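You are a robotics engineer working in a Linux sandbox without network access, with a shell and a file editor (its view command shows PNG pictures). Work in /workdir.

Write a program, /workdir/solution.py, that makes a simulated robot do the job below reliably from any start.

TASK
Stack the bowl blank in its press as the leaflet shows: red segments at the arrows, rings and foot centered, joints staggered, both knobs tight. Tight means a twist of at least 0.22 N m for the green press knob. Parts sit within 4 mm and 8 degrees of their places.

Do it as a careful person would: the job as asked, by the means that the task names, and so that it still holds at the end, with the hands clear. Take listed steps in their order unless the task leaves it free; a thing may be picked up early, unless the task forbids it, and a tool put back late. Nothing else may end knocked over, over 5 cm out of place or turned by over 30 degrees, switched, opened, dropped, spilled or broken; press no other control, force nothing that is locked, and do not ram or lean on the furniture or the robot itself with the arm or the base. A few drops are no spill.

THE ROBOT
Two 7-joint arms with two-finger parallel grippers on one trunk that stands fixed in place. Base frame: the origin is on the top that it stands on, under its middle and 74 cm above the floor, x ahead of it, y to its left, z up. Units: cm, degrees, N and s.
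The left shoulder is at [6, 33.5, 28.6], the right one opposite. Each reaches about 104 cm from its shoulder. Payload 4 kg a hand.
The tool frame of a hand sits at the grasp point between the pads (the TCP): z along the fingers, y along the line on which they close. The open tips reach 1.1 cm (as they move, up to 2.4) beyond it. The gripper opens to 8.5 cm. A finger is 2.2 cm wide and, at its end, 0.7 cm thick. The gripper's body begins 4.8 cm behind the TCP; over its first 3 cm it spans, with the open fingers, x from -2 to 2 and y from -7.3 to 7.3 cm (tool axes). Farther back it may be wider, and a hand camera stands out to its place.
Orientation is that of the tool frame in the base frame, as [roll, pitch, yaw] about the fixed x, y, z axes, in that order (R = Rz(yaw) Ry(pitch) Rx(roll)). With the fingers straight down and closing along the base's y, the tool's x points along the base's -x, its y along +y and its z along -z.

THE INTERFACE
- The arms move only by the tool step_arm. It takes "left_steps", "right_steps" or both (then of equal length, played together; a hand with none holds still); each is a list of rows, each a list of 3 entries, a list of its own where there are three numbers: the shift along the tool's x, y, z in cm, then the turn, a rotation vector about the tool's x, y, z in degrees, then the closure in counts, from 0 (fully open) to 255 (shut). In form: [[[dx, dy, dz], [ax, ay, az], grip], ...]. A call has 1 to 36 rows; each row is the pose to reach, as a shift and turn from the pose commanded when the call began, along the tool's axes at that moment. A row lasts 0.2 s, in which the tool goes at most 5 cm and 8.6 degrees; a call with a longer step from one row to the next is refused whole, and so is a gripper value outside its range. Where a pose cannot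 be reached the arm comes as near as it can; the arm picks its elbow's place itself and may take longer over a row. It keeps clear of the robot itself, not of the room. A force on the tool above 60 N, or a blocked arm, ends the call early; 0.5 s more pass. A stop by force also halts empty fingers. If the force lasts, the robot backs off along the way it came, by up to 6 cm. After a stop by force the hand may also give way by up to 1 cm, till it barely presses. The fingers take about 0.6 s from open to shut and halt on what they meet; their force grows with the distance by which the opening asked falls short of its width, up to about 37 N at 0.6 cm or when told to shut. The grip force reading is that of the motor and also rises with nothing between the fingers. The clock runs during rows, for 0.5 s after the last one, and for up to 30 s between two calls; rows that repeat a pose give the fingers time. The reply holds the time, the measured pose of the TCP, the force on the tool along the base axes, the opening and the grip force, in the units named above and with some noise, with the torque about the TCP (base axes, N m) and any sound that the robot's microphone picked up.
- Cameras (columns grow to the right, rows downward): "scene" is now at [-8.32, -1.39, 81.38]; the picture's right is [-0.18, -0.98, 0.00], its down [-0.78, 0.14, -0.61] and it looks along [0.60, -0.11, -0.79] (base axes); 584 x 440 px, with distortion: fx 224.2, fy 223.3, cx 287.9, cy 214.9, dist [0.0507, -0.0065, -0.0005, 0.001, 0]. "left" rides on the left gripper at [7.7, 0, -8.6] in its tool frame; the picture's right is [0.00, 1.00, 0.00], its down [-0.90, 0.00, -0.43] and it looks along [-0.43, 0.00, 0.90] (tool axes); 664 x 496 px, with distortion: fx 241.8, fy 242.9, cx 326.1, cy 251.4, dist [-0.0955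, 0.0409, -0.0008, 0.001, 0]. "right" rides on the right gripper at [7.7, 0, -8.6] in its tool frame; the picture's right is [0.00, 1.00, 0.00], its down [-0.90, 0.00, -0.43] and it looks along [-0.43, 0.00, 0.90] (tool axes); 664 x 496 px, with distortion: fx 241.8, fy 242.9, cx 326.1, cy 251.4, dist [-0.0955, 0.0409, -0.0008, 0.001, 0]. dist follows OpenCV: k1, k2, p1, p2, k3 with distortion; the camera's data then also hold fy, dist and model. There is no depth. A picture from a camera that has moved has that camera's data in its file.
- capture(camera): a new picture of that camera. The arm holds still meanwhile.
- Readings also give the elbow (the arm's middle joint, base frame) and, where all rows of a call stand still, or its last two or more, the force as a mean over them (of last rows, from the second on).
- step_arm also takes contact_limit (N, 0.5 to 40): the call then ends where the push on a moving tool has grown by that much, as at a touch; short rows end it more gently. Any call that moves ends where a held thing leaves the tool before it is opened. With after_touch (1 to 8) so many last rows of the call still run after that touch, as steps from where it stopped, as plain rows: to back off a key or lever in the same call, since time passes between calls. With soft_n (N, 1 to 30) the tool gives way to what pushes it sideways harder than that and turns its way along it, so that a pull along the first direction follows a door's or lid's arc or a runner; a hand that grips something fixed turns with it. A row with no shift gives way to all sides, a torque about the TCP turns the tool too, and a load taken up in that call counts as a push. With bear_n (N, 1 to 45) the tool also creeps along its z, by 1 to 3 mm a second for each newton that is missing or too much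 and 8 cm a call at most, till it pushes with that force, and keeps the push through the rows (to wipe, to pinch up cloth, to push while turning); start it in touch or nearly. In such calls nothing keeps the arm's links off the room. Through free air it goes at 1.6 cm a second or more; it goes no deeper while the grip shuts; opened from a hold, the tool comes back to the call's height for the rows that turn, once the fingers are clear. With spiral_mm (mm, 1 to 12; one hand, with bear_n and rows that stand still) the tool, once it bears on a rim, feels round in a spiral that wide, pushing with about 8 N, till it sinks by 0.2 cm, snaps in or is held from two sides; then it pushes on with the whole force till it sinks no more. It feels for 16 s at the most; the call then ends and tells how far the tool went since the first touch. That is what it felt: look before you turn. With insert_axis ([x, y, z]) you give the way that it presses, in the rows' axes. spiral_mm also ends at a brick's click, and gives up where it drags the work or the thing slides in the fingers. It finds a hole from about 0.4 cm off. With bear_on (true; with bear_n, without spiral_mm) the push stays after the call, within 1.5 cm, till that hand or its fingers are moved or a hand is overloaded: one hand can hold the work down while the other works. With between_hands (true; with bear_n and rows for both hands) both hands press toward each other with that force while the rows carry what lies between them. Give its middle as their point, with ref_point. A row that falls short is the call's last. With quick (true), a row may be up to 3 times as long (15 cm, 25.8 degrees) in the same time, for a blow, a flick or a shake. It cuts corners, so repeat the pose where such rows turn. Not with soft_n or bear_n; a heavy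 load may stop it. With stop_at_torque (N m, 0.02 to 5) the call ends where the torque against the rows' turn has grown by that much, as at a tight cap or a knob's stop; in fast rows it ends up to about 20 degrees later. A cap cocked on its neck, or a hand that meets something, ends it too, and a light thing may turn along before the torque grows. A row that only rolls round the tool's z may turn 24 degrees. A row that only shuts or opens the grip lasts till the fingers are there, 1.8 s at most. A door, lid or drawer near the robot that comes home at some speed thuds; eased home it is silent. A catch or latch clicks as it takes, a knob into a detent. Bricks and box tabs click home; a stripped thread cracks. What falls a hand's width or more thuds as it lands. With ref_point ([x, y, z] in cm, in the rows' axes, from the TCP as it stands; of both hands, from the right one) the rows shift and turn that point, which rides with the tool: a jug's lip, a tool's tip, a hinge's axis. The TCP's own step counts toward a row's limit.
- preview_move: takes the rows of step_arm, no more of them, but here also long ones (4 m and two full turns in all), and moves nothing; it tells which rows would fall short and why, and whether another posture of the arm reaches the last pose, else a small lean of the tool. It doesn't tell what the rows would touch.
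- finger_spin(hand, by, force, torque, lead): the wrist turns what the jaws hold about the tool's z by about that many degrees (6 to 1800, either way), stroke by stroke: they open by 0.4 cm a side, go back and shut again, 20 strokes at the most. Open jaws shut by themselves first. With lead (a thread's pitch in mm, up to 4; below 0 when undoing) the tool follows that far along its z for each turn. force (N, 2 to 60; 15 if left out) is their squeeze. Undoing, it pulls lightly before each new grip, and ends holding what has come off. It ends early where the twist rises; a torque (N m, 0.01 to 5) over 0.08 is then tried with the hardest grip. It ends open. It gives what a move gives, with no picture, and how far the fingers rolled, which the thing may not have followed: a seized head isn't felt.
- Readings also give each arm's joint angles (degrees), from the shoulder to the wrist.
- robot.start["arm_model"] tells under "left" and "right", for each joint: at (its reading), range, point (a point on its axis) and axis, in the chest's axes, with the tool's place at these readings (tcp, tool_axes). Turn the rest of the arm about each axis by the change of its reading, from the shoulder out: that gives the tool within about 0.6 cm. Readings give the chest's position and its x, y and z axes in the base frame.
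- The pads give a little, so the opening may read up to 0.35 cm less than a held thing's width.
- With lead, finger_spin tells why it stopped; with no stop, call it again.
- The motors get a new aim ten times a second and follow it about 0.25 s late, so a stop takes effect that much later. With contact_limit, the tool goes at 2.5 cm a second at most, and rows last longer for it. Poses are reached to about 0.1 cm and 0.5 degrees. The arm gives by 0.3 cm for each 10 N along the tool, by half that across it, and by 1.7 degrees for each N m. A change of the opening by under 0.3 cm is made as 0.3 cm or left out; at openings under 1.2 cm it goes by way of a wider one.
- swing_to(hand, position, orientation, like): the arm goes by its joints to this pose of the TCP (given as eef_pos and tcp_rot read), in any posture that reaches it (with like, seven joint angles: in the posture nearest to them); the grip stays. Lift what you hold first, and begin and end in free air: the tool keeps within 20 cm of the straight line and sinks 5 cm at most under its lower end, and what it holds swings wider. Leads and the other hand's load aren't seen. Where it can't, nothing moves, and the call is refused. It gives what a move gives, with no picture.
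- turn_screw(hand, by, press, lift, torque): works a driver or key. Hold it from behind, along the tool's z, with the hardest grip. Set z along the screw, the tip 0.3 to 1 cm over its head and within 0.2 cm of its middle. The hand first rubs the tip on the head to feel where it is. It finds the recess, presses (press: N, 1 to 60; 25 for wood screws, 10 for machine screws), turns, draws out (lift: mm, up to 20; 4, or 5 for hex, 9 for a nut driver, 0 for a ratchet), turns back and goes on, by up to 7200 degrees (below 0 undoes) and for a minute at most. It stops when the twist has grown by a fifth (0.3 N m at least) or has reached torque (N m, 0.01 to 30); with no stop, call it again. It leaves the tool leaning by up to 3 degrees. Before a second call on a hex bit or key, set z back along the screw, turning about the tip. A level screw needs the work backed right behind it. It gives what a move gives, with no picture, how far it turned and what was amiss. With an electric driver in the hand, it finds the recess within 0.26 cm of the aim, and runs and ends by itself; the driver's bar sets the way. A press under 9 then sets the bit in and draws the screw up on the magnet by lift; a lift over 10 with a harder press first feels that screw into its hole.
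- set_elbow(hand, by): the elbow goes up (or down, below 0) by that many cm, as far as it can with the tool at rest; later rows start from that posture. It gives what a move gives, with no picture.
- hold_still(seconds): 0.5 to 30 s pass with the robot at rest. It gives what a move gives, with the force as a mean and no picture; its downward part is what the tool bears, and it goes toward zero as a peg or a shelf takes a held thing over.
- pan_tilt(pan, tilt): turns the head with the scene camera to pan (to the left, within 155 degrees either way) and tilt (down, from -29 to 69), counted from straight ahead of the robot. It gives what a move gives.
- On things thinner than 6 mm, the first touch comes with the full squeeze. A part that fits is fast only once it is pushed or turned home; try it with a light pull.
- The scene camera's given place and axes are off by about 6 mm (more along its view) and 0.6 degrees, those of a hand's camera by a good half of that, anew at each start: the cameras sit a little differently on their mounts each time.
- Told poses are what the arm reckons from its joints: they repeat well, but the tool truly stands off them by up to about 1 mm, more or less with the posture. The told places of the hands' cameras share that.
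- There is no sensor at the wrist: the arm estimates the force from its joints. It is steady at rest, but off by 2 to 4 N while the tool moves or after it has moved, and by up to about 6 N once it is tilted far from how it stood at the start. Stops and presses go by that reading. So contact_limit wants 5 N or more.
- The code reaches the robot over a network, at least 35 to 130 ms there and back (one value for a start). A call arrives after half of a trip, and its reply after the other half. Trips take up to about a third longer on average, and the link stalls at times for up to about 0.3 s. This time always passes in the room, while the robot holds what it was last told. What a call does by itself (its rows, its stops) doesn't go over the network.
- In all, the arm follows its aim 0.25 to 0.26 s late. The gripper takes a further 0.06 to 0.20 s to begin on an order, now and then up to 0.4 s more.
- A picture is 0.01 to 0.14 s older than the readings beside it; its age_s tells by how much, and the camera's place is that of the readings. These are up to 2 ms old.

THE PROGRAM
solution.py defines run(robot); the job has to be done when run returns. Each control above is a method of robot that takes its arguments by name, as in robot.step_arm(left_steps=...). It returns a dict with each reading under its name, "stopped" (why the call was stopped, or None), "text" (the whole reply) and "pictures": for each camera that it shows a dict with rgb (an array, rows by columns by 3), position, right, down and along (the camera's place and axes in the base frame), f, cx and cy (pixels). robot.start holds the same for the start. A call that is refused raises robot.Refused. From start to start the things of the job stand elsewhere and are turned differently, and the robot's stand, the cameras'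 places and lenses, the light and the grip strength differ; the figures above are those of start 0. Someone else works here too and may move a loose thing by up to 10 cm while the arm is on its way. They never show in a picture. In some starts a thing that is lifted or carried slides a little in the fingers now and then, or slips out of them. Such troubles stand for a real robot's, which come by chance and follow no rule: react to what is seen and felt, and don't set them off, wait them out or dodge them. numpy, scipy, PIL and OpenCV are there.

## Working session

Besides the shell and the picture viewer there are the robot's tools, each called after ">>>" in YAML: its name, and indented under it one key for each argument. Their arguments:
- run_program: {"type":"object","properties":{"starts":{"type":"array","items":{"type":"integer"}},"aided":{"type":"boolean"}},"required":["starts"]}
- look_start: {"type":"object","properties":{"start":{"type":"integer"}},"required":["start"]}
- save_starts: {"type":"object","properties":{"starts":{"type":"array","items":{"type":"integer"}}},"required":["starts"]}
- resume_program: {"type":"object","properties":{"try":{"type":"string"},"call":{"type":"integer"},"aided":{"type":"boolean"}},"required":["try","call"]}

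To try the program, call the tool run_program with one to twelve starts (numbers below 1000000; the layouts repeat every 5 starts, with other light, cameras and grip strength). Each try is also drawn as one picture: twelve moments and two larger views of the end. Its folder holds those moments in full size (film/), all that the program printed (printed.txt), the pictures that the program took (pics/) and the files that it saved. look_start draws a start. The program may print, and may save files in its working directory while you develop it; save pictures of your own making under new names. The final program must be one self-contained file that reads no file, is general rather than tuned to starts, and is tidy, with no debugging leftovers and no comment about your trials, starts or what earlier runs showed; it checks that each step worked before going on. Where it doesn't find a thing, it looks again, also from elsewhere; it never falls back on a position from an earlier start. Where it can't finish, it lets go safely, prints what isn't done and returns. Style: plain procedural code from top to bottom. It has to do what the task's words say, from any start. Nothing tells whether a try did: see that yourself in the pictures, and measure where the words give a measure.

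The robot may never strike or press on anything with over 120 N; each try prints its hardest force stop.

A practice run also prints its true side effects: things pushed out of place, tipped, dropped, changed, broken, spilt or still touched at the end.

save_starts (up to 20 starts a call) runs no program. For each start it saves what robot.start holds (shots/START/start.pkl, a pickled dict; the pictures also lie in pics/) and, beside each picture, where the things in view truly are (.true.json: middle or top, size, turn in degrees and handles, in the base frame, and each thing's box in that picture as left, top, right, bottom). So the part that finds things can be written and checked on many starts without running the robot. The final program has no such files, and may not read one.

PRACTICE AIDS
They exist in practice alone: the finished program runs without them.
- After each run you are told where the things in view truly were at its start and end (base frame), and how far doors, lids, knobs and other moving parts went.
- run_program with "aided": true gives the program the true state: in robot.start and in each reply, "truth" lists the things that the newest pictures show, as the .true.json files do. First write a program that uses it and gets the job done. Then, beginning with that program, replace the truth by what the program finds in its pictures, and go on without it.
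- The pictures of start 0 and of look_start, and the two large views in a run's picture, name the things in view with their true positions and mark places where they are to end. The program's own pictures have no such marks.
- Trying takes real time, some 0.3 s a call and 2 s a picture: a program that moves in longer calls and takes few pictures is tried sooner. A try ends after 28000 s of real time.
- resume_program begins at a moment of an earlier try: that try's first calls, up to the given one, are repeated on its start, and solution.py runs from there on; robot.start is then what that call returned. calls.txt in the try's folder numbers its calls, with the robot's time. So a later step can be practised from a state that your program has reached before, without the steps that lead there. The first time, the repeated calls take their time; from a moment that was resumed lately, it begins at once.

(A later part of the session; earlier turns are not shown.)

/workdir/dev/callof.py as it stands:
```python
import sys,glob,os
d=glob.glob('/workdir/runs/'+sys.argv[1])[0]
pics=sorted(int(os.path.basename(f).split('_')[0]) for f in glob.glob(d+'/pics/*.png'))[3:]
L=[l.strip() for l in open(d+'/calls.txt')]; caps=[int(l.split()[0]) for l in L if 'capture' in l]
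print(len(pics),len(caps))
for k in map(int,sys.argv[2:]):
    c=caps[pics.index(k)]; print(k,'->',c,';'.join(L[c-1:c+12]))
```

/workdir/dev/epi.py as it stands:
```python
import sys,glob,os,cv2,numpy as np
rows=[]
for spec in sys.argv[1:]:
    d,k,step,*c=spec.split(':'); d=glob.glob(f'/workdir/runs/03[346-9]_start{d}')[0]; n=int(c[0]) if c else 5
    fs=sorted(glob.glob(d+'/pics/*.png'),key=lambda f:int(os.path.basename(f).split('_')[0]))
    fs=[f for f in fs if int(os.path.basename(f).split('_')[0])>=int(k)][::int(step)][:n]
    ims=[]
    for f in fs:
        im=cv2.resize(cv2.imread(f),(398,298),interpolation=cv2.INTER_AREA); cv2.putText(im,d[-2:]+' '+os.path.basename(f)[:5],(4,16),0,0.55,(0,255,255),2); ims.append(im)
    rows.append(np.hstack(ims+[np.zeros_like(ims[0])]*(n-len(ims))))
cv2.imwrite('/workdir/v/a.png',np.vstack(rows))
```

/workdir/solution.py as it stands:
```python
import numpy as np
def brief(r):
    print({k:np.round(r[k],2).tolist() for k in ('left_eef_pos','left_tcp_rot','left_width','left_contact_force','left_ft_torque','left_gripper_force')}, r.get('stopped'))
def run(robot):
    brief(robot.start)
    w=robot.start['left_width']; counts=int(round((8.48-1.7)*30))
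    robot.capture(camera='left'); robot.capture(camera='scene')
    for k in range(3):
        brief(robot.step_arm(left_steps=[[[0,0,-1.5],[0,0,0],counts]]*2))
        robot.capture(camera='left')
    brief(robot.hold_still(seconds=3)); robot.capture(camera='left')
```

>>> resume_program:
  try: "037_start60"
  call: 287

```text
start 60: the program ran to its end; ended at 612 s after 10 calls; force stops 0; side effects: bowl ring large is still touched; picture: runs/041_start60/film.png
truly, at the start (base frame, cm): bowl press middle [41.1, 3.7, 7.1], turned 48.0 degrees; red segment middle [23.1, -25.6, 2.0], turned 135.0 degrees; pale segment middle [23.0, -35.0, 2.0], turned -42.0 degrees; dark segment middle [18.4, -20.9, 2.0], turned 139.0 degrees; pale segment middle [37.2, -20.8, 2.0], turned 138.0 degrees; red segment middle [27.9, -11.5, 2.0], turned 136.0 degrees; pale segment middle [27.8, -20.9, 2.0], turned -47.0 degrees; dark segment middle [27.7, -30.3, 2.0], turned 131.0 degrees; pale segment middle [13.6, -25.7, 2.0], turned -49.0 degrees; red segment middle [32.5, -25.5, 2.0], turned -47.0 degrees; pale segment middle [23.1, -16.2, 2.0], turned -44.0 degrees; dark segment middle [32.5, -16.1, 2.0], turned 138.0 degrees; pale segment middle [18.3, -30.3, 2.0], turned -41.0 degrees; large glued ring middle [67.0, 13.2, 1.8], turned 42.0 degrees; small glued ring middle [56.3, 25.3, 1.8], turned 52.0 degrees; bowl foot middle [20.2, -6.7, 2.3], turned 45.0 degrees
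truly, at the end (base frame, cm): bowl press middle [41.1, 3.7, 7.1], turned 48.0 degrees; red segment middle [34.8, 1.6, 3.2], turned -162.0 degrees; pale segment middle [36.6, -1.2, 3.2], turned -132.0 degrees; dark segment middle [47.4, 5.7, 3.2], turned 18.0 degrees; pale segment middle [45.5, 8.6, 3.2], turned 47.0 degrees; red segment middle [42.4, 10.1, 3.2], turned 78.0 degrees; pale segment middle [43.1, -2.6, 3.2], turned -73.0 degrees; dark segment middle [36.1, 8.1, 3.2], turned 138.0 degrees; pale segment middle [39.1, 10.0, 3.2], turned 108.0 degrees; red segment middle [46.0, -0.8, 3.2], turned -42.0 degrees; pale segment middle [34.7, 5.0, 3.2], turned 168.0 degrees; dark segment middle [39.7, -2.8, 3.2], turned -103.0 degrees; pale segment middle [47.5, 2.2, 3.2], turned -12.0 degrees; large glued ring middle [67.1, 14.0, 5.1], turned 41.0 degrees; small glued ring middle [56.3, 25.3, 1.8], turned 52.0 degrees; bowl foot middle [20.2, -6.7, 2.3], turned 45.0 degrees
{'left_eef_pos': [61.41, 15.24, 3.66], 'left_tcp_rot': [179.8, -9.8, -108.3], 'left_width': 2.6, 'left_contact_force': [0.9, 0.3, 1.7], 'left_ft_torque': [-0.09, 0.07, 0.22], 'left_gripper_force': 23.4} None
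{'left_eef_pos': [61.46, 15.49, 5.13], 'left_tcp_rot': [179.6, -9.8, -108.3], 'left_width': 2.6, 'left_contact_force': [0.1, 3.1, 0.4], 'left_ft_torque': [-0.39, -0.06, -0.06], 'left_gripper_force': 23.6} None
{'left_eef_pos': [61.51, 15.73, 6.62], 'left_tcp_rot': [179.7, -9.8, -108.3], 'left_width': 2.72, 'left_contact_force': [1.2, 0.5, -0.3], 'left_ft_torque': [-0.01, 0.31, -0.07], 'left_gripper_force': 25.4} None
{'left_eef_pos': [61.64, 15.96, 8.17], 'left_tcp_rot': [179.7, -9.8, -108.3], 'left_width': 2.72, 'left_contact_force': [-0.6, 0.7, -2.7], 'left_ft_torque': [-0.02, -0.11, -0.09], 'left_gripper_force': 25.4} None
{'left_eef_pos': [61.62, 15.95, 8.15], 'left_tcp_rot': [179.7, -9.8, -108.3], 'left_width': 2.72, 'left_contact_force': [-0.6, 0.7, -2.8], 'left_ft_torque': [-0.03, -0.13, -0.08], 'left_gripper_force': 25.1} None
```

```bash
cd /workdir; cp solution_final_c.py solution.py; ls runs/041_start60/pics | tail -12; python3 - <<'EOF'
import glob,cv2,numpy as np,os
fs=sorted(glob.glob('/workdir/runs/041_start60/pics/*.png'),key=lambda f:int(os.path.basename(f).split('_')[0]))[-6:]
ims=[cv2.resize(cv2.imread(f),(664,496)) for f in fs]
cv2.imwrite('/workdir/v/a.png',np.vstack([np.hstack(ims[:3]),np.hstack(ims[3:])]))
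EOF
grep -h "held large ring\|held small ring\|PLAN large ring\|PLAN small ring" runs/0[123]*/log.txt | cut -c1-170 | grep -A2 "PLAN large" | grep -v "^--" | awk '{$1="";$2="";print}' | tail -60
```

```text
328_left.json
328_left.png
329_scene.json
329_scene.png
331_left.json
331_left.png
333_left.json
333_left.png
335_left.json
335_left.png
337_left.json
337_left.png
  held large ring (42.89 3.59 6.78 | yaw 147.9 lean 0.5) 0.93 change [-0.06 -0.12 0.02] [-0.02 0.37 0.03]
  held large ring (42.81 3.57 5.33 | yaw 147.9 lean 0.2) 0.97 change [ 0.01 -0. 0.01] [-0.06 0.02 0.03]
  PLAN large ring (66.91 14.32 0.90 | yaw 14.9 lean 0.0) (42.79 3.46 4.30 | yaw 147.7 lean 0.0) left 2 1.3 cost 0.0 0.0 further 0.0 1
  held large ring (42.82 3.55 6.36 | yaw 147.6 lean 0.5) 1.00 change [-0.02 -0.08 -0.4 ] [-0.38 -0.33 0.01]
  held large ring (42.84 3.50 5.34 | yaw 147.7 lean 0.4) 0.99 change [ 0. -0. 0.] [-0.03 -0.04 0.09]
  PLAN large ring (66.95 13.23 0.90 | yaw 11.7 lean 0.0) (41.00 3.59 4.30 | yaw -87.0 lean 0.0) left 0 1.3 cost 0.0 0.1 further 0.0 1
  PLAN large ring (54.54 3.04 2.56 | yaw 16.4 lean 19.9) (67.00 13.22 0.90 | yaw 101.6 lean 0.0) left 16 1.3 cost 0.2 0.0 further 2.7 1
  PLAN large ring (66.85 13.41 0.90 | yaw 11.1 lean 0.0) (41.03 3.61 4.30 | yaw 122.9 lean 0.0) left 0 1.3 cost 0.1 0.0 further 0.0 1
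  held large ring (41.03 3.63 8.32 | yaw 122.9 lean 0.2) 0.41 change [ 0.02 -0.04 0.01] [-0.07 0.07 -0.06]
  PLAN large ring (66.81 13.31 0.90 | yaw 10.5 lean 0.0) (41.07 3.64 4.30 | yaw 92.9 lean 0.0) left 2 1.3 cost 0.0 0.0 further 0.0 1
  held large ring (41.04 3.64 6.77 | yaw 93.0 lean 0.7) 0.61 change [ 0.01 0.04 -1.48] [ 0.48 -0.17 0.09]
  held large ring (41.09 3.55 5.21 | yaw 93.1 lean 0.4) 0.55 change [ 0.01 -0.01 -0. ] [ 0.05 -0.04 0.08]
  PLAN large ring (67.89 14.52 0.90 | yaw 16.5 lean 0.0) (40.78 3.54 4.30 | yaw -93.5 lean 0.0) left 0 1.3 cost 0.0 0.1 further 0.0 1
  held large ring (40.88 3.56 8.31 | yaw -93.9 lean 0.4) 0.93 change [-0.02 0.05 0.02] [-0.17 0.26 -0.06]
  held large ring (40.76 3.52 5.38 | yaw -93.4 lean 0.4) 0.98 change [ 0.02 -0. 0.02] [-0.02 -0.03 0.04]
  PLAN large ring (66.48 17.91 0.90 | yaw 8.2 lean 0.0) (43.46 1.53 4.30 | yaw 148.5 lean 0.0) left 0 1.3 cost 0.0 0.0 further 0.0 1
  held large ring (43.42 1.53 8.40 | yaw 148.0 lean 0.3) 1.00 change [-0. 0.05 0.17] [-0.08 -0.1 -0.27]
  held large ring (43.47 1.52 5.18 | yaw 148.4 lean 0.2) 0.99 change [ 0. -0. -0.] [-0. 0.03 -0.11]
  PLAN large ring (67.32 15.17 0.90 | yaw 8.2 lean 0.0) (42.70 3.19 4.30 | yaw 175.5 lean 0.0) left 0 1.3 cost 0.0 0.0 further 0.0 1
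  PLAN large ring (66.93 14.26 0.90 | yaw 14.8 lean 0.0) (42.75 3.51 4.30 | yaw 147.7 lean 0.0) left 2 1.3 cost 0.0 0.0 further 0.0 1
  PLAN large ring (66.64 14.35 0.90 | yaw 15.7 lean 0.0) (42.74 3.57 4.30 | yaw 117.6 lean 0.0) left 0 1.3 cost 0.1 0.0 further 0.0 1
  held large ring (42.73 3.51 8.29 | yaw 117.9 lean 0.2) 0.93 change [-0.03 0.06 0.02] [-0.04 0.23 -0.03]
  held large ring (42.78 3.65 5.34 | yaw 117.4 lean 0.2) 0.99 change [ 0.01 -0. 0.01] [-0.03 0.03 0.05]
  PLAN large ring (66.93 14.26 0.90 | yaw 14.8 lean 0.0) (42.75 3.51 4.30 | yaw 147.7 lean 0.0) left 2 1.3 cost 0.0 0.0 further 0.0 1
  PLAN large ring (66.63 14.43 0.90 | yaw 15.9 lean 0.0) (42.76 3.55 4.30 | yaw 117.7 lean 0.0) left 0 1.3 cost 0.1 0.0 further 0.0 1
  held large ring (42.77 3.46 8.31 | yaw 117.5 lean 0.4) 0.88 change [-0.06 0.02 0.02] [-0.12 0.38 -0.12]
  held large ring (42.77 3.62 5.26 | yaw 117.6 lean 0.2) 0.88 change [ 0.02 -0. 0.01] [-0.09 0.15 0.08]
  PLAN large ring (66.93 14.26 0.90 | yaw 14.8 lean 0.0) (42.75 3.51 4.30 | yaw 147.7 lean 0.0) left 2 1.3 cost 0.0 0.0 further 0.0 1
  PLAN large ring (66.54 14.54 0.90 | yaw 15.6 lean 0.0) (42.76 3.56 4.30 | yaw 117.6 lean 0.0) left 0 1.3 cost 0.1 0.0 further 0.0 1
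  held large ring (42.80 3.63 8.30 | yaw 117.9 lean 0.3) 0.99 change [-0.01 0.02 0. ] [ 0.05 0.02 -0.07]
  held large ring (42.75 3.52 5.27 | yaw 117.4 lean 0.3) 0.99 change [0.01 0. 0. ] [-0.04 0.03 0.02]
  PLAN large ring (66.93 14.26 0.90 | yaw 14.8 lean 0.0) (42.75 3.51 4.30 | yaw 147.7 lean 0.0) left 2 1.3 cost 0.0 0.0 further 0.0 1
  held large ring (42.85 3.63 8.25 | yaw 147.9 lean 0.2) 0.98 change [-0.05 -0.1 0.02] [-0.02 0.34 0.01]
  held large ring (42.78 3.51 5.25 | yaw 147.3 lean 0.2) 0.94 change [0.01 0. 0.01] [-0.05 0.04 -0.07]
  PLAN large ring (66.93 14.26 0.90 | yaw 14.8 lean 0.0) (42.75 3.51 4.30 | yaw 147.7 lean 0.0) left 2 1.3 cost 0.0 0.0 further 0.0 1
  PLAN large ring (42.69 3.93 4.41 | yaw 28.3 lean 0.1) (66.93 14.26 0.90 | yaw 134.8 lean 0.0) left 12 1.3 cost 0.0 0.1 further 2.0 1
  PLAN large ring (66.91 14.27 0.90 | yaw 15.0 lean 0.0) (42.77 3.57 4.30 | yaw 117.6 lean 0.0) left 0 1.3 cost 0.1 0.0 further 0.0 1
  held large ring (42.68 3.49 8.22 | yaw 117.7 lean 0.1) 0.85 change [-0.08 0.07 0.02] [-0. 0.34 0.1 ]
  held large ring (42.82 3.67 5.24 | yaw 117.7 lean 0.1) 0.88 change [0.02 0. 0.01] [0.05 0.14 0. ]
  PLAN large ring (67.01 13.05 0.90 | yaw 10.8 lean 0.0) (41.14 3.67 4.30 | yaw 92.2 lean 0.0) left 2 1.3 cost 0.0 0.0 further 2.0 1
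  held large ring (41.21 3.59 8.48 | yaw 92.4 lean 0.3) 0.99 change [-0.05 -0.1 0.22] [ 0.14 -0.06 0.22]
  held large ring (41.14 3.66 5.24 | yaw 93.1 lean 0.1) 1.00 change [ 0.01 -0. 0. ] [-0.02 -0. 0.17]
  PLAN large ring (67.97 14.55 0.90 | yaw 16.4 lean 0.0) (40.93 3.45 4.30 | yaw 147.0 lean 0.0) left 2 1.3 cost 0.1 0.0 further 0.0 1
  held large ring (41.01 3.40 8.41 | yaw 147.3 lean 0.3) 0.99 change [-0.05 -0.06 0.13] [0.19 0. 0.31]
  held large ring (40.89 3.46 5.22 | yaw 147.4 lean 0.3) 1.00 change [ 0. 0. -0.] [0.01 0.02 0.19]
  PLAN large ring (66.46 17.90 0.90 | yaw 8.2 lean 0.0) (43.41 1.73 4.30 | yaw 118.5 lean 0.0) left 2 1.3 cost 0.0 0.0 further 0.0 1
  held large ring (43.51 1.73 8.26 | yaw 118.4 lean 0.4) 0.95 change [-0.07 -0.09 0.02] [0. 0.36 0.04]
  held large ring (43.46 1.74 5.20 | yaw 118.3 lean 0.3) 1.00 change [ 0.02 -0. 0.01] [-0.05 0.09 -0.09]
  PLAN large ring (67.34 15.35 0.90 | yaw 8.5 lean 0.0) (42.71 3.17 4.30 | yaw 175.4 lean 0.0) left 2 1.3 cost 0.0 0.0 further 0.0 1
  held large ring (42.65 3.25 8.43 | yaw 175.3 lean 0.1) 0.97 change [-0.04 -0.05 0.2 ] [0.06 0.21 0.03]
  held large ring (42.76 3.26 5.30 | yaw 175.3 lean 0.0) 1.00 change [ 0. 0. -0.] [-0.01 0.02 -0.02]
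  PLAN large ring (66.77 14.39 0.90 | yaw 15.1 lean 0.0) (42.68 3.53 4.30 | yaw 147.4 lean 0.0) left 2 1.3 cost 0.0 0.0 further 0.0 1
  held large ring (42.71 3.51 8.40 | yaw 147.6 lean 0.2) 0.98 change [-0.06 -0.04 0.16] [-0.13 0.01 0.02]
  held large ring (42.66 3.55 5.28 | yaw 147.6 lean 0.2) 0.99 change [ 0. -0. -0.] [ 0. -0.01 -0.06]
  PLAN large ring (67.02 13.39 0.90 | yaw 11.5 lean 0.0) (41.13 3.71 4.30 | yaw 122.9 lean 0.0) left 0 1.3 cost 0.1 0.0 further 0.0 1
  held large ring (41.03 3.76 8.35 | yaw 122.7 lean 0.2) 0.99 change [0. 0.05 0.14] [-0.07 0.02 -0.29]
  held large ring (41.15 3.69 5.23 | yaw 122.6 lean 0.2) 1.00 change [ 0. -0. -0.] [-0.03 0.05 -0.12]
  PLAN large ring (67.92 14.68 0.90 | yaw 16.6 lean 0.0) (40.77 3.46 4.30 | yaw 116.8 lean 0.0) left 0 1.3 cost 0.1 0.0 further 0.0 1
  held large ring (40.76 3.48 8.45 | yaw 116.6 lean 0.2) 1.00 change [0.02 0.01 0.15] [-0.1 -0.12 -0.3 ]
  held large ring (40.71 3.52 5.26 | yaw 116.3 lean 0.2) 0.98 change [ 0. 0. -0.] [-0. 0.01 -0.26]
```

View /workdir/v/a.png

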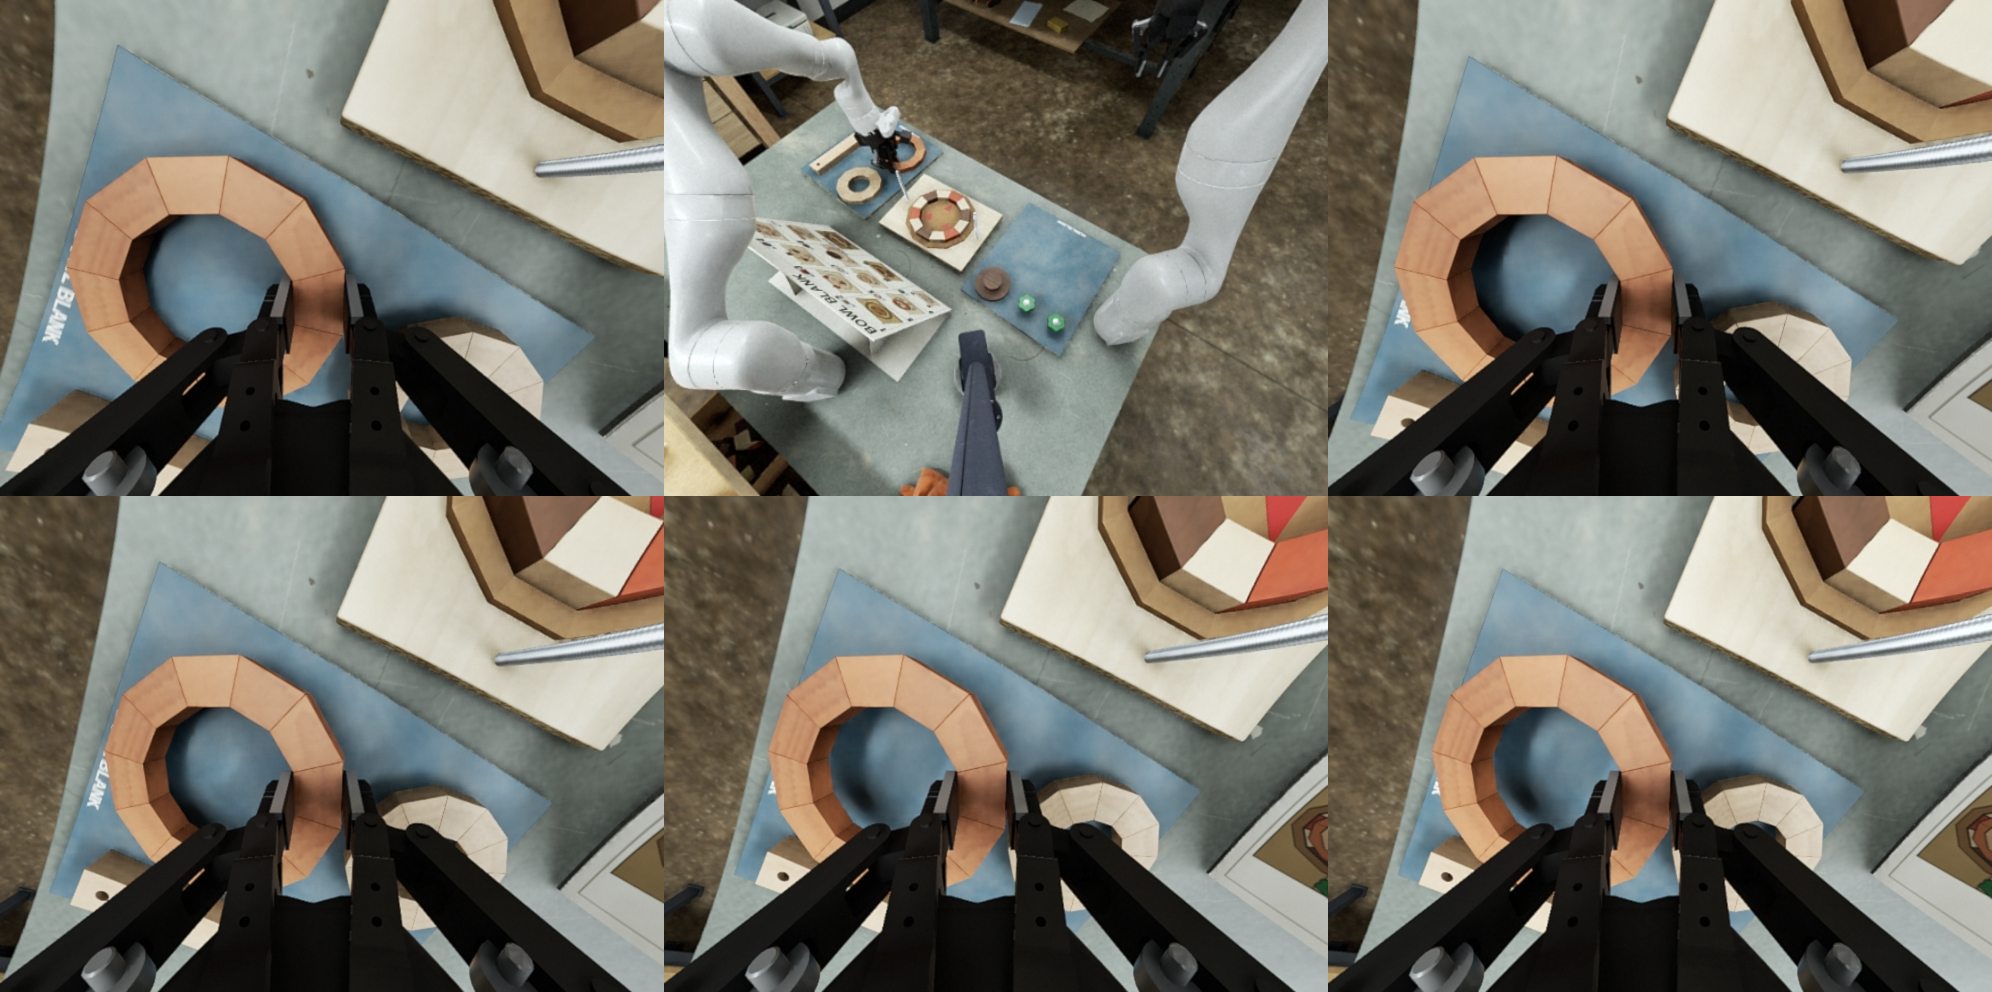

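```bash
cd /workdir; md5sum solution.py runs/038_start65/solution.py runs/037_start52/solution.py; python3 dev/callof.py 038_start65 160 439; python3 dev/callof.py 038_start62 312; grep -c "#D\|open(\|pickle\|truth" solution.py; grep -n -i "start [0-9]\|trial\|earlier run\|debug" solution.py; cat runs/03[78]_*/printed.txt | sort | uniq -c; python3 dev/epi.py 65:439:1:4 65:160:1:4 62:312:1:4
```

```text
362cb34b39251e3dfacae9e38d8968bb  solution.py
362cb34b39251e3dfacae9e38d8968bb  runs/038_start65/solution.py
362cb34b39251e3dfacae9e38d8968bb  runs/037_start52/solution.py
130 130
160 -> 136 136 266.1 s capture;137 266.9 s step_arm;138 268.7 s step_arm;139 269.7 s step_arm;140 270.9 s step_arm;141 272.2 s step_arm;142 272.4 s preview_move;143 276.0 s step_arm;144 276.0 s capture;145 277.2 s step_arm;146 277.3 s capture;147 279.1 s preview_move;148 280.7 s step_arm
439 -> 397 397 759.4 s capture;398 760.3 s step_arm;399 762.0 s step_arm;400 763.2 s step_arm;401 765.5 s step_arm;402 766.7 s step_arm;403 768.1 s step_arm;404 768.2 s preview_move;405 770.1 s step_arm;406 770.2 s capture;407 771.4 s step_arm;408 771.5 s capture;409 774.5 s preview_move
93 93
312 -> 274 274 522.7 s capture;275 524.3 s step_arm;276 525.8 s step_arm;277 527.0 s step_arm;278 528.1 s step_arm;279 529.6 s step_arm;280 529.7 s preview_move;281 532.9 s step_arm;282 532.9 s capture;283 533.9 s step_arm;284 533.9 s capture;285 535.0 s preview_move;286 537.6 s step_arm
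0
401:        def errors(trial):
402:            return np.concatenate([edge_errors(view, moved(trial), m) for view, m in zip(views, matches)])
437:        def errors(trial):
438:            mount, place = pose(trial[:3], trial[3:6]), nudged(press, trial[6:12])
440:                                   for view, m, wobble in zip(views, matches, trial[12:].reshape(-1, 6))])
589:        trials = places[:count].repeat(40, 0) @ centre @ changes @ inverse(centre)
590:        scores = likeness(kind, trials, clues, "broad" if step > 0.2 else "sharp").reshape(count, 40)
591:        places = trials[40 * np.arange(count) + scores.argmax(1)][np.argsort(-scores.max(1))]
     13 The blank is stacked and both knobs are tight.
```

View /workdir/v/a.png

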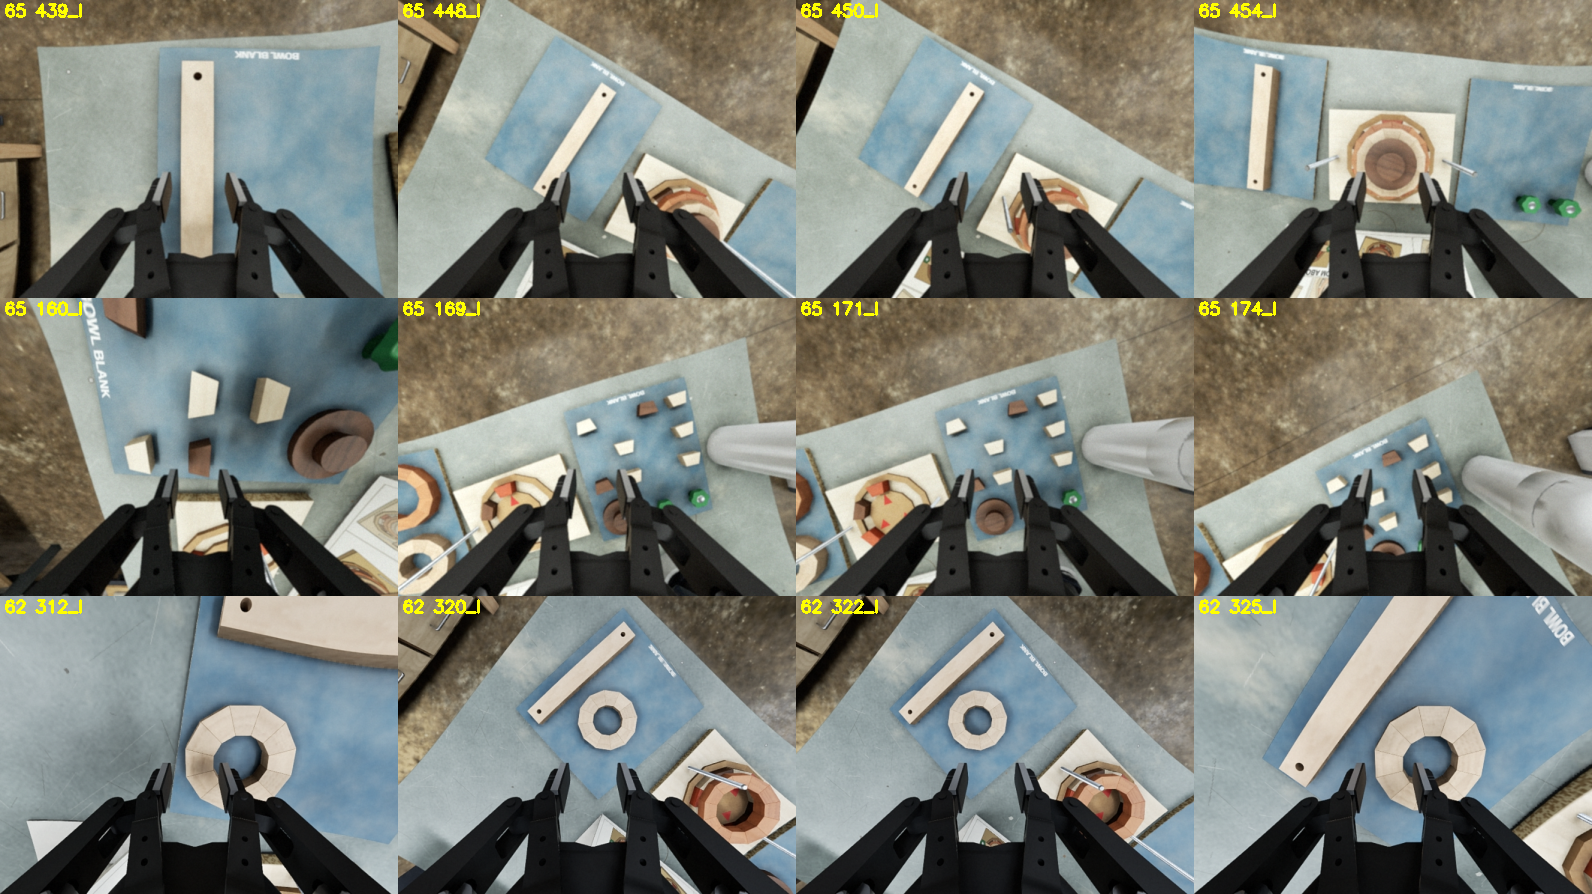

